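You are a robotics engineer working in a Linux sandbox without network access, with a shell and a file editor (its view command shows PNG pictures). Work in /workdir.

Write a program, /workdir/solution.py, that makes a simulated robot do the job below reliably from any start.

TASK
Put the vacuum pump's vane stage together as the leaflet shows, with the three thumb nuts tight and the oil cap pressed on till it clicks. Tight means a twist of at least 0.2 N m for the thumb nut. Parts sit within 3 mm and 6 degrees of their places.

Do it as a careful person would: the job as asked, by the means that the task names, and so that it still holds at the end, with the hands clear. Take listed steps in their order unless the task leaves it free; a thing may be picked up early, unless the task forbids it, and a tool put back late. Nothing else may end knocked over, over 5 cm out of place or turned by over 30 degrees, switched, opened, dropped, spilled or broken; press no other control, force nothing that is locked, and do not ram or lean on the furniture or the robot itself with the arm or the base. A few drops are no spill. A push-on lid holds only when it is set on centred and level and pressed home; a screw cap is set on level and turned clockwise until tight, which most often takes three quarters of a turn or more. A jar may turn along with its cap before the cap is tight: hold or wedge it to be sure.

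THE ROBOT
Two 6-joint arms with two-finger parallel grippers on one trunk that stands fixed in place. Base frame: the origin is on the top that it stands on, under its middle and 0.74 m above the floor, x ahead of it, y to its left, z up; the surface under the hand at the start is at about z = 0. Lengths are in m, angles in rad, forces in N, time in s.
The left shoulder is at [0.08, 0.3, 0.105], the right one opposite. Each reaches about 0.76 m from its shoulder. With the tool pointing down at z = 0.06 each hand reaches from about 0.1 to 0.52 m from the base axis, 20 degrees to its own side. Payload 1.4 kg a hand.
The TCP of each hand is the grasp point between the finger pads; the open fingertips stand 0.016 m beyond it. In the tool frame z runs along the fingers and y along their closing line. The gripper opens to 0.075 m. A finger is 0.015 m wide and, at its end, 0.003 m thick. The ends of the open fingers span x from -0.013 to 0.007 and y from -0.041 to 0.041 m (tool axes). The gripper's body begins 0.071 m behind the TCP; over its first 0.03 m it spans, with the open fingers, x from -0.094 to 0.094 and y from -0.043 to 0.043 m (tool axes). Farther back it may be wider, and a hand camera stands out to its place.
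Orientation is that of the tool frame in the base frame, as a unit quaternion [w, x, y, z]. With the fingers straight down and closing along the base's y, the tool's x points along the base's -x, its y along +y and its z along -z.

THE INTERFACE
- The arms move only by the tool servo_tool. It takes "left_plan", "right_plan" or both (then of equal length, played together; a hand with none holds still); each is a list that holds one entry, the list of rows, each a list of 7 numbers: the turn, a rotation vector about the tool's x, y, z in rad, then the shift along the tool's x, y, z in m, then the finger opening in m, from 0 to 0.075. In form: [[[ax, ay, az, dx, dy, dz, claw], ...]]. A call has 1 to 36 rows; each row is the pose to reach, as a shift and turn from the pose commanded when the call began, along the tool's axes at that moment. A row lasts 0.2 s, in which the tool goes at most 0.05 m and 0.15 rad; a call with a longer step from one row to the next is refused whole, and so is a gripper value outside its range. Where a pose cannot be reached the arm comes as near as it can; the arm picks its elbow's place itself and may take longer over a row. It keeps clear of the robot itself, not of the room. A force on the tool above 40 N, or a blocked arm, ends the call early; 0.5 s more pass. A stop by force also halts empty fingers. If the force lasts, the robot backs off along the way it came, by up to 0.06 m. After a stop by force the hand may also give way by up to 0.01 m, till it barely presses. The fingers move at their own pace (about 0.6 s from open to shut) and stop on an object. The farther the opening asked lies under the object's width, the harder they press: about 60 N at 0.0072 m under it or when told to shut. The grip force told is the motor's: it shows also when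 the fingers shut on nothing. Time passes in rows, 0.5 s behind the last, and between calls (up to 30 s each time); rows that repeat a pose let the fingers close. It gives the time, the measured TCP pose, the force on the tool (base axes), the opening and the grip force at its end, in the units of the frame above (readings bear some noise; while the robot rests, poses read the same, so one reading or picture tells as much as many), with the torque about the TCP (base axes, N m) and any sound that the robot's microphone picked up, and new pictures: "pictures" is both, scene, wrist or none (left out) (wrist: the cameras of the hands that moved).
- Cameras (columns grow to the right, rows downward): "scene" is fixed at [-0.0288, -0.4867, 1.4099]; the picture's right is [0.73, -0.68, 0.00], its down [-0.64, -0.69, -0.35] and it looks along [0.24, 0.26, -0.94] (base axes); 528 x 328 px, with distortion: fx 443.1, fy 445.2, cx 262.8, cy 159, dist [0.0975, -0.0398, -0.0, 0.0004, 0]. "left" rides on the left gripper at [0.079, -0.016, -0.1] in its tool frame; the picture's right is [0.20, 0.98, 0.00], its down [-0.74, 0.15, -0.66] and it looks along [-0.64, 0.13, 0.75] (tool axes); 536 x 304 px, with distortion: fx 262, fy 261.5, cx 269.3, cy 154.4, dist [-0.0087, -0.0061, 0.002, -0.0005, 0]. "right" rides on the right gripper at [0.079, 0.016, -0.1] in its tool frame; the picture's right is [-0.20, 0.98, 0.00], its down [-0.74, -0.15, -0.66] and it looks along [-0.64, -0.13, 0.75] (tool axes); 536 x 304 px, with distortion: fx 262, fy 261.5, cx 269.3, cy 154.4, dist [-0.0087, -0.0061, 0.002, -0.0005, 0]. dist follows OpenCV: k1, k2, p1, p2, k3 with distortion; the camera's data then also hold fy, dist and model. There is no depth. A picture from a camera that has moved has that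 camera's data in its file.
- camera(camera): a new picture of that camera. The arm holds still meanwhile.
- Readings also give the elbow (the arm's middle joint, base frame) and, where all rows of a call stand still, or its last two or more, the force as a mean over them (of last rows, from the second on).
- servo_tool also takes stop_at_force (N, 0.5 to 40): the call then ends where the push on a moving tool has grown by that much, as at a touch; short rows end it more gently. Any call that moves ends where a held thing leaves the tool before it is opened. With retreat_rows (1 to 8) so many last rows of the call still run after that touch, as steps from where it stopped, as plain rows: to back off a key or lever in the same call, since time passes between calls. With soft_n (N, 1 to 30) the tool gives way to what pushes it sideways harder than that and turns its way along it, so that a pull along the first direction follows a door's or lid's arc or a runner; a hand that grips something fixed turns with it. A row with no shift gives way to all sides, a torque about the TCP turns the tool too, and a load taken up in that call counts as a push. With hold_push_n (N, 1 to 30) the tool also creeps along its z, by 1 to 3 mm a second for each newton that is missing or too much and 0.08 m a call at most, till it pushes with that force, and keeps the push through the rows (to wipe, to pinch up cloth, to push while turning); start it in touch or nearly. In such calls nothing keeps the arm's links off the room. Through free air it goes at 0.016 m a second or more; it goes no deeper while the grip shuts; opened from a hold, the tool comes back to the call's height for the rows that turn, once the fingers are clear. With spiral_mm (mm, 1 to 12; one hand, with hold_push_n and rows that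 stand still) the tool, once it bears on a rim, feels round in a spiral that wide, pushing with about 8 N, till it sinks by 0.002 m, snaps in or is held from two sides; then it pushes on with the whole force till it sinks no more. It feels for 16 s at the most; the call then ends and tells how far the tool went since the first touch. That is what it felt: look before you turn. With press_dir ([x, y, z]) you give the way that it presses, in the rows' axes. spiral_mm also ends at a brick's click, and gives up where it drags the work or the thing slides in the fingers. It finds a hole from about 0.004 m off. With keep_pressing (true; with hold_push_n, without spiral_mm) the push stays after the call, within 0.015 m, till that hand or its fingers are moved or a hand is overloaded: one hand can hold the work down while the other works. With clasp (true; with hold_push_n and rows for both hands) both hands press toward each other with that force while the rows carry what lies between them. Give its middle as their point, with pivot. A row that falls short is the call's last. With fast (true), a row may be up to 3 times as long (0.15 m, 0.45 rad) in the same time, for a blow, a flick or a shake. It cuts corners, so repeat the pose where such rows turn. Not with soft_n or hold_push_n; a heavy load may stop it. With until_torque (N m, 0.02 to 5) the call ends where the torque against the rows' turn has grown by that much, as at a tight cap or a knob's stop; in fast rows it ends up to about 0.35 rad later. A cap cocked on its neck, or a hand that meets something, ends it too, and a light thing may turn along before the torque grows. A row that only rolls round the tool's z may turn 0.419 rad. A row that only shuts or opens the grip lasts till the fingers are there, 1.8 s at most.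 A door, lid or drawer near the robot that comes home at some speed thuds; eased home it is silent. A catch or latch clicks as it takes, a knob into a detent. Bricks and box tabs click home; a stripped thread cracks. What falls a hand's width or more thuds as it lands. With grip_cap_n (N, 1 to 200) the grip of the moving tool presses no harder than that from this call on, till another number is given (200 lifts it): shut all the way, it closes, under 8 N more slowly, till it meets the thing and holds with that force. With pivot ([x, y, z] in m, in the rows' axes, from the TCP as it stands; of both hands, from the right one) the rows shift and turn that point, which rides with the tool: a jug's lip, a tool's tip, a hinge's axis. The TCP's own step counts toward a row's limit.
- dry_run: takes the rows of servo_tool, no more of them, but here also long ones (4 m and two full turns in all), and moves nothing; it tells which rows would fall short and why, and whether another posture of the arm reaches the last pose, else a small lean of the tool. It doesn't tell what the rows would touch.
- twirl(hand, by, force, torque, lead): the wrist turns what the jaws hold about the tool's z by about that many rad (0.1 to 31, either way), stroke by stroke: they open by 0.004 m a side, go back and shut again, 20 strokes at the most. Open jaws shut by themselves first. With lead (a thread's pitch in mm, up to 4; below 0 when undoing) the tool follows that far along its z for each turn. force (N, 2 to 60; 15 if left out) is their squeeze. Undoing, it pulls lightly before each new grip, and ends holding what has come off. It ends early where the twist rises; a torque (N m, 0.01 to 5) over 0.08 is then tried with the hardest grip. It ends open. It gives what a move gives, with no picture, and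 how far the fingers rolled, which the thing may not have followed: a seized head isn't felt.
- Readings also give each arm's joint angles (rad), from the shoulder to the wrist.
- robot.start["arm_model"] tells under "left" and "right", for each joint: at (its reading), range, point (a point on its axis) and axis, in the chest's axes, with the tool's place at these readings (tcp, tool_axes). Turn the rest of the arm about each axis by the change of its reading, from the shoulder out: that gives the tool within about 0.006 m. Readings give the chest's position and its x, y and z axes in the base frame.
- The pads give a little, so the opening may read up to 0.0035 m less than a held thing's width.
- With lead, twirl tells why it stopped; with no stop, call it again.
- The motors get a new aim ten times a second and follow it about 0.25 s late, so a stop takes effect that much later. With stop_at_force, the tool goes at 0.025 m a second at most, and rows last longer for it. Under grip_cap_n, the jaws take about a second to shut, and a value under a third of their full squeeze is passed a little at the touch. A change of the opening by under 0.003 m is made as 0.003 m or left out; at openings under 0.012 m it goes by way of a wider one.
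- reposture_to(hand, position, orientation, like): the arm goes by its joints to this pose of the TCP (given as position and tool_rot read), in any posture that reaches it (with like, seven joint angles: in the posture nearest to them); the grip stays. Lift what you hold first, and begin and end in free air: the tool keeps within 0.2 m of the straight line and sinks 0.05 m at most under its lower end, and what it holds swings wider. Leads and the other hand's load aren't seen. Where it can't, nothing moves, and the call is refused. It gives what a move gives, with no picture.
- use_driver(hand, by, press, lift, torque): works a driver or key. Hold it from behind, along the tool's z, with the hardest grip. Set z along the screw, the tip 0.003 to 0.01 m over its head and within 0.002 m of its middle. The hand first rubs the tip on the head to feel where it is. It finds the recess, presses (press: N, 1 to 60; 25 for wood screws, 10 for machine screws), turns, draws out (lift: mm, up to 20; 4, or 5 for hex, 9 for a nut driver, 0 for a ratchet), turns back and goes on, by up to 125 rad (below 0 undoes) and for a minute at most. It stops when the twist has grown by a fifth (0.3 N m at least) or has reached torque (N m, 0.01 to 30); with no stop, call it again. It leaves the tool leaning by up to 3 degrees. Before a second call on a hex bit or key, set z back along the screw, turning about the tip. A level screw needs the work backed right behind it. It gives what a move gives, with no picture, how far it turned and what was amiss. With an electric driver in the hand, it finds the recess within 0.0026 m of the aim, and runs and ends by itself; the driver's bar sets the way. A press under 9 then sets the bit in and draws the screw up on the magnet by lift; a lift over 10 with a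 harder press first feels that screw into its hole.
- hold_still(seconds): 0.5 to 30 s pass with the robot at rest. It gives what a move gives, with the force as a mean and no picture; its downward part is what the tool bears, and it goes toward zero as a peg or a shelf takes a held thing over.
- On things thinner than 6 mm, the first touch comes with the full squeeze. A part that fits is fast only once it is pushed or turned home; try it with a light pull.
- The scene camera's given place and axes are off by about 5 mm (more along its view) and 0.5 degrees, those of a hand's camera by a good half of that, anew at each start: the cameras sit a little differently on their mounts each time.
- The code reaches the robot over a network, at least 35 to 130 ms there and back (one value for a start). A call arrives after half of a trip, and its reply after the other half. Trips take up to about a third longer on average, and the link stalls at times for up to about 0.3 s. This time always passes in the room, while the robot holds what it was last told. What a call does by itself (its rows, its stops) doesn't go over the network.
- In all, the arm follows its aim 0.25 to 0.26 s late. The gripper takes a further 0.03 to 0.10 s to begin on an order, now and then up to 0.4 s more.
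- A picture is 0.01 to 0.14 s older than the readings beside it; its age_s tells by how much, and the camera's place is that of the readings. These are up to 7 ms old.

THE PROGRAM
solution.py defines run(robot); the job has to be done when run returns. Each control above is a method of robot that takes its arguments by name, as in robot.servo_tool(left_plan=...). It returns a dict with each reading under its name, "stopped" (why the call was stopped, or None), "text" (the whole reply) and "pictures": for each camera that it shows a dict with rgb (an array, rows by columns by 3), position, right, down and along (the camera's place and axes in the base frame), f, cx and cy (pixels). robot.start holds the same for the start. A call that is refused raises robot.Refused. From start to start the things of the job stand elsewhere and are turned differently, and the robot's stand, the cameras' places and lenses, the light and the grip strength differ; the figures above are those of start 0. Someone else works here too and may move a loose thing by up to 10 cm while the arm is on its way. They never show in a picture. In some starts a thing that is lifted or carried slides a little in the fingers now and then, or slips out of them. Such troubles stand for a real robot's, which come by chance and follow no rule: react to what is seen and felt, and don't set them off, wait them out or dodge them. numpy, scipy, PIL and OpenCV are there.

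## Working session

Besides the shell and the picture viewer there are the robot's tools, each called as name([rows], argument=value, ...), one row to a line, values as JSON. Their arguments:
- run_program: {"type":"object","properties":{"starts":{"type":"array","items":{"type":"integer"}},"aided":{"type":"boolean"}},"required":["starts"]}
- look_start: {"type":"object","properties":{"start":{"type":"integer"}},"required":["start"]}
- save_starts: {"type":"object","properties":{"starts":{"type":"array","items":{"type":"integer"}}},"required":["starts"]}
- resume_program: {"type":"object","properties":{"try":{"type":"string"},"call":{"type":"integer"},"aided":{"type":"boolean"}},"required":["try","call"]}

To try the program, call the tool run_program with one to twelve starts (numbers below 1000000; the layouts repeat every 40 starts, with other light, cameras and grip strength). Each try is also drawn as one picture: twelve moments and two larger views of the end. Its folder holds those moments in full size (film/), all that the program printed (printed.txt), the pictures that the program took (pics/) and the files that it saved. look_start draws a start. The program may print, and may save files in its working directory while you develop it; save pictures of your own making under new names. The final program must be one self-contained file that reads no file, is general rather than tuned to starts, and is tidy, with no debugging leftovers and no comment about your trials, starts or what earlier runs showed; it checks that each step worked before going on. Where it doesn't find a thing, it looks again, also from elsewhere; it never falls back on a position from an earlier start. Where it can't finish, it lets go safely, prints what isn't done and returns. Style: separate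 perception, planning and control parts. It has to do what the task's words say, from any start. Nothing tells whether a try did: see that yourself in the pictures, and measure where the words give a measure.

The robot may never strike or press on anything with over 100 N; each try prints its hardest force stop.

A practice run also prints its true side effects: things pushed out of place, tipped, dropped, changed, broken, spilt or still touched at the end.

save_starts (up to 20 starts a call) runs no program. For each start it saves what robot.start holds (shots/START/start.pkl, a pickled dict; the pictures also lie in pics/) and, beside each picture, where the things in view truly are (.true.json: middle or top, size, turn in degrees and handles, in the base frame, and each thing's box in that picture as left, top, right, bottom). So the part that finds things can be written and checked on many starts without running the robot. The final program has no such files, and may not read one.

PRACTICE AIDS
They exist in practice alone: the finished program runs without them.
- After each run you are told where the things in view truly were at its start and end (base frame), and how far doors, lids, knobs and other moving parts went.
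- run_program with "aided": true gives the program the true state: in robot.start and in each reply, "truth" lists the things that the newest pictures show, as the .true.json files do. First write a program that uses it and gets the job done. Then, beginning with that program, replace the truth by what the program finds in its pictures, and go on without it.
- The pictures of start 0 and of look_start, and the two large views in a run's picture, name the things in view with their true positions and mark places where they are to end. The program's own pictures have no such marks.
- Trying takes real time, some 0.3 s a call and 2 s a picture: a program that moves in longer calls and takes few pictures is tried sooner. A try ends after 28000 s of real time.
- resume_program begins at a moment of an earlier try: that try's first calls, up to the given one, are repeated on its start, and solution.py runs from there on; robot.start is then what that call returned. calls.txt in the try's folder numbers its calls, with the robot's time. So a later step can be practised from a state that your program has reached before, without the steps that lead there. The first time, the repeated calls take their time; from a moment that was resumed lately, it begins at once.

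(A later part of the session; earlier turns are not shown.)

```bash
cd /workdir && cat src/30_perception.py
```

```text
# ======================================================================================
# Perception: one Kalman filter holds the errors of both arms and the poses of all things.
# It is fed by fitting the edges of the shapes to the pictures.
# ======================================================================================

def spread(tilt, yaw, across, height):
    """Standard deviations of a pose, from degrees and mm."""
    return np.array([tilt * DEG, tilt * DEG, yaw * DEG, across * MM, across * MM, height * MM])


def level(T, sigma):
    """The covariance of the pose T, from standard deviations along the base's axes."""
    axes = np.kron(np.eye(2), T[:3, :3])
    return axes.T @ np.diag(np.square(sigma)) @ axes


def batches(count, size):
    return [slice(start, start + size) for start in range(0, count, size)]


class Belief:
    """The joint covariance of all estimates. Each estimate keeps its own mean."""

    def __init__(self):
        self.cov, self.members = np.zeros((0, 0)), []

    def add(self, member, size):
        self.cov = np.pad(self.cov, (0, size))
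        self.members.append(member)
        return np.arange(len(self.cov) - size, len(self.cov))

    def loosen(self, slot, sigma, keep=1.0):
        self.cov[slot] *= np.reshape(keep, (-1, 1))
        self.cov[:, slot] *= keep
        self.cov[slot, slot] += np.square(sigma)

    def relation(self, a, b):
        """The pose of frame b in frame a, and how it depends on the estimates."""
        Tb = b.pose()
        return inverse(a.pose()) @ Tb, adjoint(inverse(Tb)) @ (b.jacobian() - a.jacobian())

    def update(self, a, b, measured, information, pull=np.zeros(6)):
        """Takes in a measurement of the pose of b in a."""
        total = np.zeros(len(self.cov))
        for _ in range(3):
            T, J = self.relation(a, b)
            gain = self.cov @ J.T @ np.linalg.inv(np.eye(6) + information @ J @ self.cov @ J.T)
            step = gain @ (pull + information @ (untwist(inverse(T) @ measured) + J @ total)) - total
            for member in self.members:
                member.correct(step[member.slot])
            total += step
            if abs(step).max() < 2e-3:
                break
        self.cov -= gain @ information @ J @ self.cov
        self.cov = (self.cov + self.cov.T) / 2


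class Frame:
    """An estimated pose, relative to a parent frame or to the base frame."""

    def __init__(self, belief, parent=None, local=np.eye(4), sigma=np.zeros(6)):
        self.belief, self.slot = belief, belief.add(self, 6)
        self.put(parent, local, sigma)

    def put(self, parent, local, sigma):
        self.parent, self.local = parent, local
        self.belief.loosen(self.slot, 0.0, keep=0.0)
        self.belief.cov[np.ix_(self.slot, self.slot)] = level(self.pose(), sigma)

    def correct(self, step):
        self.local = self.local @ twist(step)

    def turn_by(self, change):
        """Gives the frame other axes in the same body."""
        cov, A = self.belief.cov, adjoint(inverse(change))
        self.local, cov[self.slot] = self.local @ change, A @ cov[self.slot]
        cov[:, self.slot] = cov[:, self.slot] @ A.T

    def pose(self):
        return self.local if self.parent is None else self.parent.pose() @ self.local

    def jacobian(self):
        J = np.zeros((6, len(self.belief.cov))) if self.parent is None else self.parent.jacobian()
        J[:, self.slot] += adjoint(self.pose())
        return J


class Hand:
    """Where the tool truly is: each joint differs from its reading by an offset, by sag under
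    weight and by some slack that changes as the arm moves."""

    SLACK = np.full(6, 2.5e-3)

    def __init__(self, belief, name):
        side = 1 if name == "left" else -1
        self.belief, self.name, self.chain = belief, name, Chain(side)
        self.slot, self.errors = belief.add(self, 18), np.zeros((3, 6))
        belief.loosen(self.slot, np.r_[np.full(6, 0.04), np.full(6, 0.04), self.SLACK])
        self.q, self.gap, self.held, self.held_gap, self.finger_looks = np.zeros(6), 0.075, None, 0.0, 0
        axes = Rotation.from_matrix(np.array([[0.203 * side, 0.9792, 0], [-0.7385, 0.1531 * side, -0.6567],
                                              [-0.643, 0.1333 * side, 0.7542]]).T).as_matrix()
        self.camera_y = -0.0164 * side
        self.camera = Frame(belief, self, pose(axes, [0.0787, self.camera_y, -0.1002]), spread(0.25, 0.25, 2.7, 2.7))

    def correct(self, step):
        self.errors += step.reshape(3, 6)

    def moved_to(self, q):
        keep = np.exp(-(abs(q - self.q) + 0.02 * np.tanh(norm(q - self.q) / 0.01)) / 0.25)
        self.errors[2] *= keep
        self.belief.loosen(self.slot[12:], self.SLACK * np.sqrt(1 - keep ** 2), keep)
        self.q = q

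    def levers(self, q):
        """On each joint: the lever of the gripper's own weight, and the moment of its load in kg m."""
        own = self.chain.lever(q, (-0.035, 0, -0.1))
        if self.held is None:
            return own, 0 * own
        return own, self.held.kind.weight * self.chain.lever(q, self.held.local[:3, 3] + 0.012 * self.held.local[:3, 2])

    def strain(self, q):
        own, load = self.levers(q)
        return own + load / 0.7

    def error(self, q):
        return self.errors[0] + self.errors[1] * self.strain(q) + self.errors[2]

    def pose_at(self, q):
        return self.chain.tool(q + self.error(q))

    def pose(self):
        return self.pose_at(self.q)

    def joints_for(self, T):
        """The joint readings at which the tool truly has the pose (or poses) T."""
        true = self.chain.joints(T)
        return true - self.error(true - self.error(true))

    def jacobian(self, q=None):
        q = self.q if q is None else q
        J = np.zeros((6, len(self.belief.cov)))
        by_joint = self.chain.jacobian(q + self.error(q), np.zeros(3))
        J[:, self.slot] = np.c_[by_joint, by_joint * self.strain(q), by_joint]
        return J

    def doubt(self, q, frame):
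        """The standard deviation of the TCP's place against a frame, with the joints at q."""
        J = (adjoint(inverse(self.pose_at(q))) @ (frame.jacobian() - self.jacobian(q)))[3:]
        return np.sqrt(np.trace(J @ self.belief.cov @ J.T))

    def fingers(self):
        return finger_shape(self.gap, self.camera.local[1, 3])


class Picture:
    """A picture with its lens, prepared for finding edges."""

    def __init__(self, data, covered_rows=0):
        self.rgb = data["rgb"].astype(np.float32)
        self.focal = np.float32([data["f"], data.get("fy", data["f"])])
        self.centre = np.float32([data["cx"], data["cy"]])
        self.dist = np.float32(data.get("dist", np.zeros(5)))
        self.size = np.array([self.rgb.shape[1], self.rgb.shape[0] - covered_rows])
        r, g, b = np.moveaxis(self.rgb, 2, 0)
        self.channels = np.dstack([cv2.GaussianBlur((r + g + b) / 3, (0, 0), 0.6),
                                   cv2.GaussianBlur(1.3 * (r - g), (0, 0), 0.9),
                                   cv2.GaussianBlur(0.4 * (r + g) - 0.8 * b, (0, 0), 0.9)])
        self.slopes = [cv2.Sobel(self.channels, -1, *d) / 8 for d in ((1, 0), (0, 1))]
        self.grain = max(0.6, float(np.median(norm(self.slopes[0]))))
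        self.maps = {}

    def project(self, points):
        p = points[..., :2] / np.maximum(points[..., 2:], 1e-3)
        x, y = p[..., 0], p[..., 1]
        k1, k2, p1, p2, _ = self.dist
        r2 = np.minimum(x * x + y * y, 2.0)
        k = 1 + k1 * r2 + k2 * r2 * r2
        bent = np.stack([x * k + 2 * p1 * x * y + p2 * (r2 + 2 * x * x), y * k + p1 * (r2 + 2 * y * y) + 2 * p2 * x * y], -1)
        return bent * self.focal + self.centre

    def shows(self, uv, border=2):
        return ((uv > border) & (uv < self.size - 1 - border)).all(-1)

    def sample(self, image, uv, interpolation=cv2.INTER_LINEAR):
        return cv2.remap(image, uv.astype(np.float32), None, interpolation, borderMode=cv2.BORDER_REPLICATE)

    def mask(self, colour):
        return colour(*cv2.split(cv2.GaussianBlur(self.rgb, (0, 0), 1.0))).astype(np.uint8)

    def shows_colour(self, colour, spots):
        """Whether a fair share of some spots, given in the camera's frame, have a colour close by."""
        u, v = np.moveaxis(np.clip(self.project(spots) + 0.5, 0, self.size - 1).astype(int), -1, 0)
        return cv2.dilate(self.mask(colour), np.ones((5, 5)))[v, u].mean(-1) > 0.7

    def nearest_edges(self, uv, normals, reach):
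        """The offset of the best edge along each normal, and its weight from 0 (none) to 1."""
        offsets = np.arange(-reach - 1, reach + 1.01, 0.5)
        beside = np.c_[-normals[:, 1], normals[:, 0]]
        line = uv[:, None] + offsets[:, None] * normals[:, None]
        profile = sum(self.sample(self.channels, line + k * beside[:, None], cv2.INTER_CUBIC) for k in (-1, 0, 1)) / 3
        slope = norm(profile[:, 2:] - profile[:, :-2])
        before, peak, after, offsets = slope[:, :-2], slope[:, 1:-1], slope[:, 2:], offsets[2:-2]
        is_edge = (peak >= before) & (peak > after) & (peak > 2 * self.grain)
        merit = is_edge * np.sqrt(peak) * np.exp(-0.5 * (offsets / (0.7 * reach)) ** 2)
        best = np.arange(len(uv)), merit.argmax(1)
        a, b, c = before[best], peak[best], after[best]
        return (offsets[best[1]] + 0.25 * (a - c) / np.minimum(a - 2 * b + c, -1e-6),
                is_edge[best] * b / (b + 4 * self.grain))

    def edge_maps(self, blur):
        """For eight directions of the normal: how much each pixel looks like such an edge."""
        if None not in self.maps:
            across = [norm(self.slopes[0] * np.cos(a) + self.slopes[1] * np.sin(a)) for a in np.arange(8) * np.pi / 8]
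            strength = [np.maximum(across[k] - across[k - 4], 0).astype(np.float32) for k in range(8)]
            self.maps[None] = [s / (s + 4 * self.grain) for s in strength]
        if blur not in self.maps:
            box = np.ones((2 * int(blur / 1.5) + 1,) * 2)
            maps = np.array([cv2.GaussianBlur(cv2.dilate(m, box), (0, 0), 0.7 * blur) for m in self.maps[None]])
            maps[:, [0, self.size[1] - 1]] = maps[:, :, [0, -1]] = 0.15
            self.maps[blur] = maps
        return self.maps[blur]

    def edge_score(self, uv, normals, blur):
        """The mean of the edge maps over the last axis of the points."""
        direction = np.round(np.arctan2(normals[..., 1], normals[..., 0]) * 8 / np.pi).astype(int) % 8
        u, v = (np.clip(uv[..., k] + 0.5, 0, self.size[k] - 1).astype(int) for k in (0, 1))
        return self.edge_maps(blur)[direction, v, u].mean(-1)


class Outline:
    """The edges of a shape that a picture should show when the shape has the pose T in the camera.
    Blockers are other shapes with their poses in the camera."""

    def __init__(self, picture, shape, T, blockers=(), most=700):
        self.picture = picture
        eye = inverse(T)[:3, 3]
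        points, tangents = shape.edges(eye)
        seen = apply(T, points)
        uv = picture.project(seen)
        length = norm(picture.project(seen + MM * tangents @ T[:3, :3].T) - uv) * (seen[:, 2] > 0.03) * picture.shows(uv)
        self.spacing = max(2.0, length.sum() / most)
        chosen = np.flatnonzero(np.diff(np.floor(np.cumsum(length) / self.spacing), prepend=0))
        chosen = chosen[~shape.hides(points[chosen], eye, -0.2 * MM)]
        for other, pose_of_other in blockers:
            into = inverse(pose_of_other)
            chosen = chosen[~other.hides(apply(into, seen[chosen]), into[:3, 3], 0.7 * MM)]
        self.points, self.tangents = points[chosen], tangents[chosen]
        self.length = len(chosen) * self.spacing

    def at(self, T):
        """Pixels, unit normals, and how the pixels move with a small twist of the shape."""
        seen = apply(T, self.points)
        depth = np.maximum(seen[:, 2], 0.02)
        lens = np.zeros((len(seen), 2, 3))
        lens[:, 0, 0] = lens[:, 1, 1] = 1
        lens[:, :, 2] = -seen[:, :2] / depth[:, None]
        by_shift = (lens * self.picture.focal[:, None] / depth[:, None, None]) @ T[:3, :3]
        along = unit(np.einsum("nij,nj->ni", by_shift, self.tangents))
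        by_turn = np.cross(self.points[:, None], by_shift)
        return self.picture.project(seen), np.c_[along[:, 1], -along[:, 0]], np.concatenate([by_turn, by_shift], 2)

    def search(self, T, cov, count=3):
        """The few poses, within the spread cov about T, that lay the outline best on edges."""
        uv, normals, J = (a[::max(1, len(self.points) // 160)] for a in self.at(T))
        root = np.linalg.cholesky(cov + 1e-12 * np.eye(6))
        _, pixels, ways = np.linalg.svd(np.einsum("ni,nij->nj", normals, J @ root) / np.sqrt(len(uv)), full_matrices=False)
        step = 1.5
        while np.prod(2 * np.floor(3.2 * pixels / step) + 1) > 60000:
            step *= 1.1
        axes = [np.arange(-n, n + 1) * step / max(p, 1e-9) for p, n in zip(pixels, np.floor(3.2 * pixels / step))]
        grid = np.stack(np.meshgrid(*axes), -1).reshape(-1, len(axes))
        grid = grid[norm(grid) < 3.5]
        twists = grid @ ways @ root.T
        score = np.concatenate([self.picture.edge_score(uv + np.tensordot(twists[batch], J, (1, 2)), normals, round(step / 1.5))
                                for batch in batches(len(grid), 500)]) * (1 - 0.012 * norm(grid) ** 2)
        found, least = [], 0.85 * score.max()
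        while len(found) < count and score.max() >= least:
            best = score.argmax()
            found.append(T @ twist(twists[best]))
            score[norm((grid - grid[best]) * pixels) < 1.6 * step] = -1
        return found

    def refine(self, T, prior, cov, reaches):
        """Pulls the outline onto the edges nearby; the prior pose holds it with the spread cov."""
        stiffness = np.linalg.inv(cov + 1e-12 * np.eye(6))
        for reach in reaches:
            uv, normals, J = self.at(T)
            offsets, weights = self.picture.nearest_edges(uv, normals, reach)
            J = np.einsum("ni,nij->nj", normals, J)
            step = np.zeros(6)
            for _ in range(2):
                robust = weights / (1 + ((offsets - J @ step) / (0.3 * reach)) ** 2)
                information = J.T @ (J * robust[:, None]) * self.spacing
                pull = J.T @ (robust * offsets) * self.spacing
                step = np.linalg.solve(information + stiffness, pull + stiffness @ untwist(inverse(T) @ prior))
            T = T @ twist(step)
        support = np.mean(np.minimum(1.5 * weights, 1) * np.exp(-0.5 * ((offsets - J @ step) / 0.6) ** 2))
        return Sighting(T, information, pull - information @ step, support, self.length)


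class Sighting:
    """A pose fitted to a picture: how well it is pinned down, and what share of the outline agrees."""

    def __init__(self, T, information, pull, support, length):
        soften = np.linalg.inv(np.eye(6) + information * spread(0.06, 0.06, 0.08, 0.08) ** 2)
        self.T, self.information, self.pull = T, soften @ information, soften @ pull
        self.support, self.length = support, length

    def surprise(self, prior, cov):
        """How badly this disagrees with a prior pose of the spread cov (a chi-square)."""
        miss = untwist(inverse(prior) @ self.T)
        return miss @ np.linalg.solve(np.eye(6) + self.information @ cov, self.information @ miss)


def fit_shape(picture, shape, prior, cov, blockers=()):
    """Fits a shape to a picture near its expected pose in the camera; None if it is out of sight."""
    outline = Outline(picture, shape, prior, blockers)
    if outline.length < 24:
        return None
    tries = [outline.refine(T, prior, cov, (3, 2)) for T in outline.search(prior, cov)]
    best = max(tries, key=lambda t: t.support - t.surprise(prior, cov) / outline.length)
    outline = Outline(picture, shape, best.T, blockers)
    return outline.refine(best.T, prior, cov, (2, 1.5, 1.5)) if outline.length >= 24 else None


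def room_in_view(points):
    """How far points (in the frame of a hand's camera) lie inside the part of its view that the
    shut fingers leave free."""
    x, y, z = np.moveaxis(points, -1, 0)
    past_fingers = np.maximum(0.85 * abs(x) - 0.53 * (y + 0.2 * z), -y - 0.2 * z)
    return np.minimum.reduce([z - abs(x), y + 0.58 * z, 0.4 * z - y, past_fingers])


def upper_edges(shape, rest):
    """The points and tangents of the edges of a resting shape that show from above, well mixed."""
    eye = apply(inverse(rest), 10 * Z[None])[0]
    points, tangents = shape.edges(eye)
    upper = np.flatnonzero(~shape.hides(points + 3 * MM * unit(eye), eye, 0.1 * MM))
    upper = upper[np.argsort(np.arange(len(upper)) * 0.618 % 1)]
    return points[upper], tangents[upper]


def scan(picture, camera, points, tangents, places, turns, count, facing=-2.0):
    """The few placements, each one of the places and turns, that lay some edges best on edges of the
    picture. facing is the least cosine between the turned z axis and the way to the camera."""
    into = inverse(camera)
    offsets = (apply(turns, points[:150]) @ into[:3, :3].T).astype(np.float32)
    ways = (tangents[:150] @ np.swapaxes(into[:3, :3] @ turns[:, :3, :3], 1, 2)).astype(np.float32)
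    origins = apply(into, places).astype(np.float32)
    place, turn = np.nonzero(np.float32(unit(camera[:3, 3] - places)) @ np.float32(turns[:, :3, 2].T) > facing)
    for used, kept in ((6, 60000), (20, 4000), (150, 1000)) if len(place) else ():
        scores = []
        for batch in batches(len(place), 40000 // used):
            seen, way = origins[place[batch], None] + offsets[turn[batch], :used], ways[turn[batch], :used]
            along = way[..., :2] * seen[..., 2:] - seen[..., :2] * way[..., 2:]
            scores.append(picture.edge_score(picture.project(seen), along[..., ::-1] * np.float32([1, -1]), 2))
        score = np.concatenate(scores)
        best = np.flatnonzero(score >= np.quantile(score, max(0.0, 1 - kept / len(score))))
        best = best[np.argsort(-score[best])]
        place, turn = place[best], turn[best]
    found, apart = [], 0.008 + 0.05 * np.ptp(points, axis=0).max()
    while len(found) < count and len(place):
        found.append(shift(places[place[0]]) @ turns[turn[0]])
        turned = norm(turns[turn, :3, :3] - turns[turn[0], :3, :3]).max(1)
        other = (norm(places[place] - places[place[0]]) > apart) | (turned > 0.39)
        place, turn = place[other], turn[other]
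    return found


def leaning_discs(picture, camera, shape, places):
    """Rough poses of a lugged disc at any tilt, with its middle at one of the places. Its circles tell
    its axis, and then the lugs tell its turn about that."""
    points, tangents = upper_edges(shape, np.eye(4))
    circles = abs((unit(points * [1, 1, 0]) * tangents).sum(1)) < 1e-6
    axes = np.concatenate([spin(Z, np.arange(0, 2 * np.pi - 0.1, 0.2 / np.sin(tilt))) @ spin(X, tilt)
                           for tilt in np.arange(0.2, 1.7, 0.2)]) @ shift(-shape.middle * Z)
    return [T for rough in scan(picture, camera, points[circles], tangents[circles], places, axes, 30, facing=0.5)
            for T in scan(picture, camera, points, tangents, np.zeros((1, 3)), rough @ spin(Z, np.arange(0, 360, 3) * DEG), 1)]


def lying_pins(picture, camera):
    """The poses of pins that lie on the table. Their sides mirror it, but a bright streak runs along each."""
    found = []
    for border in cv2.findContours(picture.mask(glinting), cv2.RETR_LIST, cv2.CHAIN_APPROX_NONE)[0]:
        rays = np.c_[(border[:, 0] - picture.centre) / picture.focal, np.ones(len(border))] @ camera[:3, :3].T
        points = camera[:3, 3] + rays * (0.006 - camera[2, 3]) / np.minimum(rays[:, 2:], -0.1)
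        (x, y), (a, b), degrees = cv2.minAreaRect(np.float32(points[:, :2]))
        if 0.029 < max(a, b) < 0.039 and min(a, b) < 0.0095 and picture.shows(border).all():
            found.append(shift(x, y, 0) @ spin(Z, -((90 * (a > b) - degrees) % 180) * DEG) @ PIN.rests[1])
    return found
```

```bash
cd /workdir && cat src/35_world.py
```

```text
def in_work_area(points):
    """Whether an arm can get to a thing there."""
    return (np.hypot(points[:, 0] - 0.06, abs(points[:, 1]) - 0.3) < 0.71) & (points[:, 0] > -0.05) & (points[:, 0] < 0.7)


class Thing(Frame):
    """A thing of the job. Its parent is the hand that holds it, the thing it sits in, or None."""

    def __init__(self, belief, kind, parent, local, sigma):
        super().__init__(belief, parent, local, sigma)
        self.kind, self.shape, self.name = kind, kind.shape, kind.name
        self.seen = None  # in the newest picture: True, False (missing) or None (out of sight)
        self.fitted = False
        self.barred = {}  # for each hand, the grips that have not worked where it is now
        self.misses = 0  # how often the fingers have come down on it there in vain

    def is_small_and_loose(self):
        return self.parent is None and self.shape.radius < 0.04

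    def bar(self, hand, k):
        """Rules out a grip, and those that are much like it."""
        alike = np.linalg.norm(self.kind.grips - self.kind.grips[k], axis=(1, 2)) < 0.15
        self.barred[hand] = self.barred.get(hand, False) | alike & (self.kind.asides == self.kind.asides[k])

    def middle(self):
        return apply(self.pose(), self.shape.middle[None])[0]

    def jolt(self):
        """The covariance of what a push or a slide may do to the pose between two pictures."""
        if isinstance(self.parent, Hand):
            from_pads = adjoint(inverse(self.local) @ shift(0, 0, 0.008))
            return from_pads @ np.diag(np.square([0.01, 0.07, 0.02, 1.5 * MM, 0.15 * MM, 2 * MM])) @ from_pads.T
        if self.parent is None and len(self.kind.grips):
            return level(self.pose(), spread(0.1, 4, 2.5, 0.1))
        return np.diag(spread(1, 2, 1, 1) ** 2)


class World:
    """Both hands and all things found so far."""

    def __init__(self):
        self.belief = Belief()
        self.hands = {name: Hand(self.belief, name) for name in ("left", "right")}
        self.things, self.picture, self.viewer = [], None, None
        self.lost_near, self.picked_from = None, {}

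    def add(self, kind, local, sigma, parent=None):
        self.things.append(Thing(self.belief, kind, parent, local, sigma))
        return self.things[-1]

    def all(self, kind):
        return [thing for thing in self.things if thing.kind is kind]

    def distance(self, points, but=None, size=0.0):
        """How far each point is from the nearest known thing that is bigger than a size."""
        return np.min([np.ones(len(points))] + [thing.shape.distance(apply(inverse(thing.pose()), points)) for thing in self.things
                                                if thing is not but and thing.shape.radius > size], axis=0)

    def nip(self, hand, thing, point, sigma):
        """Notes that the pads hold the thing, and have drawn a point of it to their middle."""
        self.picked_from[thing.kind] = [thing.pose()]
        thing.barred, thing.misses, thing.fitted = {}, 0, False
        local = inverse(hand.pose()) @ thing.pose()
        thing.put(hand, shift(-apply(local, point[None])[0] * Y) @ local, sigma)
        hand.held, hand.held_gap = thing, hand.gap

    def grasp(self, hand, thing, k):
        """Notes that the pads hold the thing in one of its proper grips, and have squared it up."""
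        grip = thing.kind.grips[k]
        closing, point = grip[:3, 1], grip[:3, 3]
        self.nip(hand, thing, point, spread(1.2, 3, 0.7 + 20 * thing.shape.radius, 0.5))
        rows = np.array([np.r_[np.cross(point, closing), closing] / (0.15 * MM),
                         np.r_[np.cross(Z, closing), 0, 0, 0] / (0.3 * DEG)])
        self.belief.update(hand, thing, inverse(grip), rows.T @ rows)

    def release(self, hand, thing, parent, local, sigma):
        """Notes where a thing has been let go, or has slipped out."""
        thing.put(parent, local, sigma)
        hand.held = None
        if thing not in self.things:
            self.things.append(thing)

    def lose(self, thing):
        """Forgets a thing that is no longer where it was, but for where to begin looking."""
        self.things.remove(thing)
        self.lost_near = thing.middle() * [1, 1, 0.2]
        if isinstance(thing.parent, Hand):
            thing.parent.held = None

    def touch(self, thing, height):
        """Notes that a held thing stands on something at a height. A picture tells its distance poorly,
        so the estimate gives way along the line of sight."""
        T = thing.pose()
        ray = unit(T[:3, 3] - thing.parent.camera.pose()[:3, 3])
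        slide = np.clip((height - T[2, 3]) / ray[2], -0.005, 0.005)
        thing.local = thing.local @ shift(T[:3, :3].T @ ray * slide * 0.7)

    def blockers(self, hand, thing=None):
        """What may hide the thing from the hand's camera, with the poses in that camera."""
        into = inverse(hand.camera.pose())
        found = [(hand.fingers(), inverse(hand.camera.local))]
        for other in self.things:
            if other is not thing:
                if thing is not None:
                    a, b = (apply(into @ t.pose(), t.shape.middle[None])[0] for t in (thing, other))
                    if angle_between(a, b) > 1.3 * (thing.shape.radius / norm(a) + other.shape.radius / norm(b)):
                        continue
                found.append((other.shape, into @ other.pose()))
        return found

    def look(self, hand, data):
        """Brings the estimates in line with a new picture from the hand's camera."""
        self.picture, self.viewer = Picture(data, covered_rows=48), hand
        if hand.held is None and hand.gap > 0.014 and hand.finger_looks < 8:
            self.sight_fingers(hand)
        eye = hand.camera.pose()[:3, 3]
        for thing in sorted(self.things, key=lambda t: norm(t.pose()[:3, 3] - eye) / min(t.shape.radius, 0.1)):
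            thing.seen = self.sight(hand, thing, overview=eye[2] > 0.33)

    def sight_fingers(self, hand):
        T, J = self.belief.relation(hand.camera, hand)
        fit = fit_shape(self.picture, hand.fingers(), T, 2 * J @ self.belief.cov @ J.T)
        if fit and fit.support > 0.6:
            self.belief.update(hand.camera, hand, fit.T, 0.3 * fit.information, 0.3 * fit.pull)
            hand.finger_looks += 1

    def sight(self, hand, thing, overview):
        """Fits a known thing to the newest picture. Tells whether it is there; None if that doesn't show."""
        T, J = self.belief.relation(hand.camera, thing)
        cov = J @ self.belief.cov @ J.T
        doubt = np.sqrt(np.trace(cov[3:, 3:]))
        if overview:
            if thing.parent is not None or norm(T[:3, 3]) > 0.65 or doubt > 1.5 * thing.shape.radius:
                return None
        elif thing.kind is LEAFLET or norm(T[:3, 3]) > 0.22 + 3 * thing.shape.radius:
            return None
        blockers, jolt = self.blockers(hand, thing), thing.jolt()
        fit = fit_shape(self.picture, thing.shape, T, 2 * cov + 0.05 * jolt, blockers)
        if fit is None or fit.length < 30 + min(1.2 * thing.shape.radius / MM, 150):
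            return None
        if fit.support < 0.7:
            moved = fit_shape(self.picture, thing.shape, T, 2 * cov + jolt, blockers)
            if moved and moved.support > fit.support + 0.05 + 6 / fit.length:
                fit = moved
        trace("sight", hand, thing, fit, T, cov)
        if fit.support < (self.proof(thing.kind, fit, 0.7) if doubt > 0.01 else 0.45):
            return thing.parent is hand and fit.length > 400 and self.regain(hand, thing, blockers)
        if fit.surprise(T, cov) > 25:
            if not len(thing.kind.grips):
                self.belief.loosen(hand.slot[12:], 2 * hand.SLACK)
            elif fit.support < 0.6 or fit.surprise(T, cov + 4 * jolt) > 25:
                return None
            else:
                size = next(s for s in (0.03, 0.1, 0.3, 1, 4) if s == 4 or fit.surprise(T, cov + s * jolt) < 10)
                self.belief.cov[np.ix_(thing.slot, thing.slot)] += size * jolt
        trust = 0.2 if overview else 1.0
        self.belief.update(hand.camera, thing, fit.T, trust * fit.information, trust * fit.pull)
        return True

    def may_lean(self, kind):
        return kind in (RING, COVER) and self.lost_near is not None

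    def proof(self, kind, fit, usual):
        """The share of an outline that has to show. A leaning disc shows less, but a long outline seldom fits by chance."""
        return 0.58 if self.may_lean(kind) and fit.length > 600 else usual

    def regain(self, hand, thing, blockers):
        """Looks for a big held thing that has slid or tipped far in the fingers. Tells whether it shows."""
        pads, cov = shift(0, 0, 0.008), thing.jolt() + np.diag(spread(2, 2, 0.4, 0.4) ** 2)
        slides = [pads @ twist([roll, tilt, 0, 0, 0, z]) @ inverse(pads)
                  for roll, tilt, z in itertools.product((-0.15, 0, 0.15), (-0.3, 0, 0.3), (0, 0.008, 0.014))]
        fits = [fit_shape(self.picture, thing.shape, inverse(hand.camera.local) @ slide @ thing.local, cov, blockers) for slide in slides]
        fit = max(fits, key=lambda fit: fit.support if fit and fit.length > 400 else 0)
        trace("regain", fit and fit.support)
        if not fit or fit.support < 0.5:
            return False
        thing.put(hand, hand.camera.local @ fit.T, spread(3, 3, 3, 3))
        self.belief.update(hand.camera, thing, fit.T, fit.information, fit.pull)
        return True

    def shows_colour(self, thing, spots):
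        """Whether the newest picture has the colour of a thing at some spots of it."""
        spots = apply(inverse(self.viewer.camera.pose()) @ thing.pose(), spots)
        return self.picture.shows(self.picture.project(spots)).all() and self.picture.shows_colour(thing.kind.colour, spots)

    def sort_ends(self, cap):
        """Turns the estimate of the cap end for end if its dark bore says so. Tells whether an end shows."""
        T, middle = inverse(self.viewer.camera.pose()) @ cap.pose(), cap.shape.middle
        facing = unit(inverse(T)[:3, 3] - middle)[2]
        if abs(facing) < 0.45:
            return False
        rings = middle * (1 + np.sign(facing)) + spin(Z, ALL_ROUND * DEG)[:, :3, 0] * np.reshape([2.5 * MM, 8.5 * MM], (2, 1, 1))
        inner, outer = np.median(self.picture.sample(self.picture.rgb, self.picture.project(apply(T, rings)))[..., 0], axis=1)
        trace("cap end", round(facing, 2), round(inner), round(outer))
        if (inner < 0.7 * outer) != (facing < 0):
            cap.turn_by(shift(2 * middle) @ spin(X, np.pi))
        return True

    def sort_lugs(self, ring):
        """Turns the estimate of the ring by whole lugs if the newest picture shows the gap between them elsewhere."""
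        T, turns = inverse(self.viewer.camera.pose()) @ ring.pose(), spin(Z, np.arange(6) * np.pi / 3)
        blockers, cov = self.blockers(self.viewer, ring), np.diag(spread(0.5, 0.5, 0.5, 0.5) ** 2)
        fits = [Outline(self.picture, ring.shape, way, blockers).refine(way, way, cov, (1.5,)) for way in T @ turns]
        evidence = np.array([(fit.support - 0.4) * fit.length for fit in fits])
        trace("lugs", (evidence - evidence[0]).round(), round(unit(inverse(T)[:3, 3])[2], 2))
        if unit(inverse(T)[:3, 3])[2] > 0.5 and evidence.max() > evidence[0] + 15:
            ring.turn_by(turns[evidence.argmax()])

    # ---- finding things. Once one has been lost, they may lie any way, and on top of others.

    def discover(self, kind):
        """Adds a thing of the kind if the newest picture shows one that isn't known yet."""
        camera, shape = self.viewer.camera.pose(), kind.shape
        blockers, fits = self.blockers(self.viewer), []
        tilt, yaw = (2.5, 3) if self.lost_near is None else (5, 6)
        streaks = lying_pins(self.picture, camera) if kind is PIN else []
        for k, T in enumerate(streaks + self.candidates(camera, kind)):
            prior = inverse(camera) @ T
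            ray = np.r_[0, 0, 0, unit(inverse(prior)[:3, 3])] * 0.012
            cov = level(T, spread(tilt, yaw, 2 + 10 * shape.radius, 0.1)) + np.outer(ray, ray)
            fit = fit_shape(self.picture, shape, prior, cov, blockers)
            if fit is not None and fit.length > 0.4 * Outline(self.picture, shape, fit.T).length:
                fit.support += 0.4 * (k < len(streaks))
                fits.append((fit, T))
        fits.sort(key=lambda f: 6 / f[0].length - f[0].support)
        rays = [apply(fit.T, shape.middle[None])[0] for fit, _ in fits]
        for k, (fit, T) in enumerate(fits):
            beaten = any(angle_between(better, rays[k]) * norm(better) < min(shape.radius, 0.04) for better in rays[:k])
            if not beaten and self.is_convincing(kind, fit) and not self.may_be_known(kind, rays[k]):
                return self.admit(kind, fit, T)
        return None

    def candidates(self, camera, kind):
        """Rough poses at which the newest picture may show a thing of the kind."""
        if kind is LEAFLET:
            places = np.mgrid[0.3:0.75:0.008, -0.7:0.7:0.008, 0:1].reshape(3, -1).T
            return scan(self.picture, camera, *upper_edges(kind.shape, np.eye(4)), places, spin(Z, np.arange(-0.6, 0.6, 0.03)), 8)
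        table = np.mgrid[-0.15:0.72:0.004, -0.85:0.85:0.004, 0:1].reshape(3, -1).T
        seen = apply(inverse(camera), table)
        table = table[(room_in_view(seen) > -0.06) & (norm(seen) < min(0.64, 1.8 * camera[2, 3])) & in_work_area(table)]
        found, places = list(self.picked_from.get(kind, ())), self.resting_places(table, kind)
        for rest in kind.rests[:1 if self.lost_near is None else None]:
            middles = apply(inverse(camera), places + apply(rest, kind.shape.middle[None]))
            likely = room_in_view(middles) > 0.005
            if len(kind.grips):
                likely[likely] = self.picture.shows_colour(kind.colour, middles[likely, None] + (kind.spots - kind.shape.middle) * rest[2, 2])
            found += scan(self.picture, camera, *upper_edges(kind.shape, rest), places[likely], spin(Z, kind.yaws(rest)) @ rest, 8)
        if self.may_lean(kind):
            found += leaning_discs(self.picture, camera, kind.shape, self.leaning_places(camera, table))
        return found

    def leaning_places(self, camera, table):
        """Places in view, above some places of the table, for the middle of a disc that leans or stands on edge."""
        places = np.concatenate([table + height * Z for height in np.arange(0.022, 0.12, 0.016)])
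        places = places[(room_in_view(apply(inverse(camera), places)) > -0.01) & (STAND.distance(places) > 0.012)]
        room = self.distance(places, size=0.04)
        return places[(room > 0.004) & ((places[:, 2] < 0.06) | (room < 0.035)) & (self.distance(places, size=0.2) > 0.045)]

    def resting_places(self, table, kind):
        """Free places, at or above some places of the table, on which a thing of the kind may rest."""
        places = table
        for thing in self.things if self.lost_near is not None else ():
            T = thing.pose()
            for solid in thing.shape.solids:
                top = solid.corners[:, 2].max() * Z
                above = solid.distance(apply(inverse(T), table) * [1, 1, 0] + top) < 0.3 * kind.shape.radius
                places = np.r_[places, table[above] + T[2, 3] * Z + top]
        return places[self.distance(places + 3 * MM * Z, size=0.7 * kind.shape.radius) > 2 * MM]

    def is_convincing(self, kind, fit):
        if (fit.support < self.proof(kind, fit, kind.proof)
                or self.picture.shows_colour(kind.colour, apply(fit.T, kind.spots)) == kind.plain):
            return False
        if kind is LEAFLET:
            return fit.length > 200 and np.linalg.eigvalsh(fit.information[3:5, 3:5]).min() > (2 * MM) ** -2
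        T = self.viewer.camera.pose() @ fit.T
        middle = apply(T, kind.shape.middle[None])
        room = min(self.distance(middle, size=0.7 * kind.shape.radius)[0], STAND.distance(middle)[0] + 0.01)
        return (in_work_area(middle)[0] and room > min(middle[0, 2] - kind.shape.lowest(T), 0.014) / 4
                and np.mean(room_in_view(apply(fit.T, kind.shape.corners)) > -0.008) > self.proof(kind, fit, 0.85)
                and fit.length > (0.8 if self.lost_near is None else 0.55) * Outline(self.picture, kind.shape, fit.T).length)

    def may_be_known(self, kind, middle):
        """Whether a known thing of the kind may have its middle there, in the frame of the camera."""
        for thing in self.all(kind):
            T, J = self.belief.relation(self.viewer.camera, thing)
            J, miss = T[:3, :3] @ J[3:], middle - apply(T, kind.shape.middle[None])[0]
            cov = J @ self.belief.cov @ J.T + np.eye(3) * (4 * MM) ** 2 + np.outer(middle, middle) * 0.04 ** 2
            if miss @ np.linalg.solve(cov, miss) < 14:
                return True
        return False

    def admit(self, kind, fit, T):
        """Adds a thing that was fitted near the pose T. It rests on the table unless it leans or overhangs another."""
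        camera = self.viewer.camera
        footprint = apply(camera.pose() @ fit.T, kind.shape.skin) * [1, 1, 0] + 4 * MM * Z
        overhangs = self.lost_near is not None and self.distance(footprint).min() < -2 * MM
        if overhangs or self.may_lean(kind) and T[2, 2] < 0.99:
            thing = self.add(kind, T, spread(10, 10, 50, 5))
        else:
            yaw = 0.1 if len(kind.yaws(T)) == 1 else 20
            thing = self.add(kind, shift(0, 0, -kind.shape.lowest(T)) @ T, spread(0.05, yaw, 50, 0.2))
            if kind is ROTOR:  # on its rim, it may rest at any roll
                self.belief.loosen(thing.slot[2:3], 12 * DEG)
        self.belief.update(camera, thing, fit.T, 0.2 * fit.information, 0.2 * fit.pull)
        thing.seen = True
        trace("found", kind.name, round(fit.support, 2), round(fit.length), (thing.middle() / MM).round(1), thing.pose()[:3, 2].round(2), round(yaw_of(thing.pose()) / DEG))
        for other in self.things[:-1]:
            if other.parent is None and other.shape.radius < 0.7 * kind.shape.radius and self.distance(other.middle()[None], but=other)[0] < 0:
                self.things.remove(other)  # it was only a part of this one
        if kind in CONTENTS:
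            content, places = CONTENTS[kind]
            for place in places:
                self.add(content, shift(np.array(place) * MM), spread(0.7, 1, 0.4, 0.2), thing)
        return thing
```

```bash
cd /workdir && cp solution.py tmp/before_wrap.py && awk 'length>120 && $0 !~ /^ *trace\(/ {print FILENAME":"FNR":"length": "$0}' src/*.py | cut -c5-
```

```text
20_shapes.py:191:121:             s.line(*apply(quarter, np.array([[25.8, -y, z], [9.7, -y, z], [9.7, y, z], [25.8, y, z], [25.8, y, other]])))
20_shapes.py:276:122:         spheres += rod((-46, side * (y + 12), -30), (-59, side * (y + 19), -45), 2, 15) + [(-92, side * (y + 21), -57, 2)]
20_shapes.py:289:131:         spheres += rod((-1, 37 * side, 3), (-87, 55 * side, -67), 24, 20) + rod((3, 53 * side, -34), (-47, 60 * side, -67), 20, 25)
25_kinds.py:28:129:         found.append((spin(Z, yaw) @ shift(side * (depth * MM - max(side * x)), 0, floor * MM - min(z)) @ tool, width * MM, 3.0))
25_kinds.py:35:141:     return [(inverse(lying) @ tool, width, 4.0) for tool, width, _ in pinches((0, 180), length, floor, 2 * radius, pitches=(-20, 0, 20, 40))]
25_kinds.py:41:123:              @ shift(0, 0, (5 - FINGER[0, 0]) * MM), 21.6 * MM, 3.0) for slant in range(90, 151, 10) for yaw in (0, np.pi)]
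30_perception.py:178:125:         bent = np.stack([x * k + 2 * p1 * x * y + p2 * (r2 + 2 * x * x), y * k + p1 * (r2 + 2 * y * y) + 2 * p2 * x * y], -1)
30_perception.py:240:121:         length = norm(picture.project(seen + MM * tangents @ T[:3, :3].T) - uv) * (seen[:, 2] > 0.03) * picture.shows(uv)
30_perception.py:266:123:         _, pixels, ways = np.linalg.svd(np.einsum("ni,nij->nj", normals, J @ root) / np.sqrt(len(uv)), full_matrices=False)
30_perception.py:274:128:         score = np.concatenate([self.picture.edge_score(uv + np.tensordot(twists[batch], J, (1, 2)), normals, round(step / 1.5))
30_perception.py:378:127:             for T in scan(picture, camera, points, tangents, np.zeros((1, 3)), rough @ spin(Z, np.arange(0, 360, 3) * DEG), 1)]
35_world.py:3:122:     return (np.hypot(points[:, 0] - 0.06, abs(points[:, 1]) - 0.3) < 0.71) & (points[:, 0] > -0.05) & (points[:, 0] < 0.7)
35_world.py:56:131:         return np.min([np.ones(len(points))] + [thing.shape.distance(apply(inverse(thing.pose()), points)) for thing in self.things
35_world.py:164:124:         """The share of an outline that has to show. A leaning disc shows less, but a long outline seldom fits by chance."""
35_world.py:172:138:         fits = [fit_shape(self.picture, thing.shape, inverse(hand.camera.local) @ slide @ thing.local, cov, blockers) for slide in slides]
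35_world.py:184:124:         return self.picture.shows(self.picture.project(spots)).all() and self.picture.shows_colour(thing.kind.colour, spots)
35_world.py:192:129:         rings = middle * (1 + np.sign(facing)) + spin(Z, ALL_ROUND * DEG)[:, :3, 0] * np.reshape([2.5 * MM, 8.5 * MM], (2, 1, 1))
35_world.py:193:126:         inner, outer = np.median(self.picture.sample(self.picture.rgb, self.picture.project(apply(T, rings)))[..., 0], axis=1)
35_world.py:237:130:             return scan(self.picture, camera, *upper_edges(kind.shape, np.eye(4)), places, spin(Z, np.arange(-0.6, 0.6, 0.03)), 8)
35_world.py:246:142:                 likely[likely] = self.picture.shows_colour(kind.colour, middles[likely, None] + (kind.spots - kind.shape.middle) * rest[2, 2])
35_world.py:247:131:             found += scan(self.picture, camera, *upper_edges(kind.shape, rest), places[likely], spin(Z, kind.yaws(rest)) @ rest, 8)
35_world.py:257:124:         return places[(room > 0.004) & ((places[:, 2] < 0.06) | (room < 0.035)) & (self.distance(places, size=0.2) > 0.045)]
35_world.py:281:125:                 and fit.length > (0.8 if self.lost_near is None else 0.55) * Outline(self.picture, kind.shape, fit.T).length)
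35_world.py:309:143:             if other.parent is None and other.shape.radius < 0.7 * kind.shape.radius and self.distance(other.middle()[None], but=other)[0] < 0:
50_planning.py:82:127:         own, (links, link_radii) = self.with_load(hand, hand_spheres(gap, hand.camera_y), ignore, 0), self.link_spheres(points)
50_planning.py:101:130:         rooms = [self.clearance(hand, hand.q[None], gap, alone=True, table=False)[0] for gap in np.linspace(hand.gap, opening, 6)]
50_planning.py:124:131:         ways = [[self.raised(hand, hand.q + share * (goal - hand.q), h) for h in (0.03, 0.06, 0.1, 0.15)] for share in (0, 0.5, 1)]
50_planning.py:125:126:         detours = [[]] + [[via] for via in ways[0] + ways[1] + ways[2]] + [[a, b] for a in ways[0] + ways[1] for b in ways[2]]
50_planning.py:145:127:             room = np.min([self.clearance(hand, q[0][usable], gap, ignore, alone=True) for gap in np.atleast_1d(gaps)], axis=0)
50_planning.py:148:129:                                     30 * np.maximum(0.25 - margin[usable], 0) ** 2 + 4000 * np.maximum(0.03 - elbow_room, 0) ** 2
50_planning.py:149:137:                                     + 0.004 / (np.clip(room, 0, 0.012) + 0.001) - 3000 * np.minimum(room, 0) + lean[usable] ** 2, np.inf)
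50_planning.py:155:133:         T, rise, play = (seat.pose(seat.release), seat.entry - seat.release, LETTING_GO) if seat else (thing.pose(), APPROACH, 0.007)
50_planning.py:164:126:             cost[same] += self.cost(hand, T @ kind.grips[same] @ shift(0, aside, 0), (0, rise), width + 2 * abs(aside) + play,
50_planning.py:192:141:             return [Seat(kind, None, shift(place) @ spin(Z, self.random.uniform(0, 2 * np.pi)) @ rest) for place in places for rest in rests]
50_planning.py:205:137:             for spare in [spares[k] for k in np.argsort(total)] + seats([kind.resting(np.arctan2(np.hypot(x, y), z), np.arctan2(x, y))]):
50_planning.py:216:131:         yaw, pitch, roll, side = np.array(list(itertools.product(range(0, 360, 10), range(-45, 66, 10), (-8, 0, 8), (-1, 0, 1)))).T
50_planning.py:217:125:         tools, across = spin(Z, yaw * DEG) @ spin(X, roll * DEG) @ spin(Y, -pitch * DEG) @ DOWN, spin(Z, yaw * DEG)[:, :3, 1]
50_planning.py:224:129:         cost = np.array([self.cost(hand, shift(thing.middle()) @ tools, (0, APPROACH), WIDE_OPEN, thing, 0.0) for hand in hands])
50_planning.py:225:138:         best = np.argsort(cost + 100 * half_width + self.random.uniform(0, 0.3, cost.shape), axis=None)[:min(30, np.isfinite(cost).sum())]
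50_planning.py:294:135:         return np.where(ease(q) > 0, self.planner.clearance(self.hand, np.nan_to_num(q), gap, self.thing, alone=True, table=False), -1)
50_planning.py:329:122:         return np.array([np.clip((room - min(kind.shape.radius, 0.07)) / 0.04 + 0.3, 0, 1) * sharpness for kind in kinds])
60_control.py:69:129:         if self.hand.held is not None and (self.hand.gap < 0.5 * self.hand.held_gap or "left the tool" in str(reply["stopped"])):
60_control.py:118:134:         aims = self.lag.aim(np.r_[[start], marks, marks[-1:], marks[-1:]], np.r_[heading[:1], heading, heading[-1:], 0 * heading[:1]])
60_control.py:217:125:                                       spiral_mm=radius / MM, press_dir=(-self.hand.pose()[2, :3]).tolist(), pictures="wrist")
70_job.py:151:127:         return self.use(min(self.world.hands.values(), key=lambda hand: norm(point - hand.chain.base) + 0.1 * is_parked(hand)))
70_job.py:220:126:         shows = self.look_at(arm, thing.middle(), distance + 0.6 * thing.shape.radius, unlike, WIDE_OPEN, axis) and thing.seen
70_job.py:253:122:         return [seat.thing] if seat.thing in self.world.things else [t for t in self.world.all(seat.kind) if not t.fitted]
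70_job.py:301:123:             arm.rise(thing.shape.lowest(thing.pose()) - apply(hand.pose(), FINGER_TIP)[:, 2].min() - 0.5 * MM, learn=False)
70_job.py:399:134:         self.world.release(arm.hand, thing, seat.parent, seat.local @ shift(0, 0, rest), spread(1, 1, 0.6, 1 + seat.release / MM / 3))
70_job.py:411:122:         self.world.release(arm.hand, thing, None, shift(x, y, 0) @ spare.pose(), spread(0.05, 3 + abs(yaw) / DEG, 2, 0.2))
70_job.py:475:134:             arm.follow(np.r_[[hand.q], path[norm(path - hand.q).argmin():0:-1], [hand.joints_for(seat.pose() @ grips[0])]], look=True)
```

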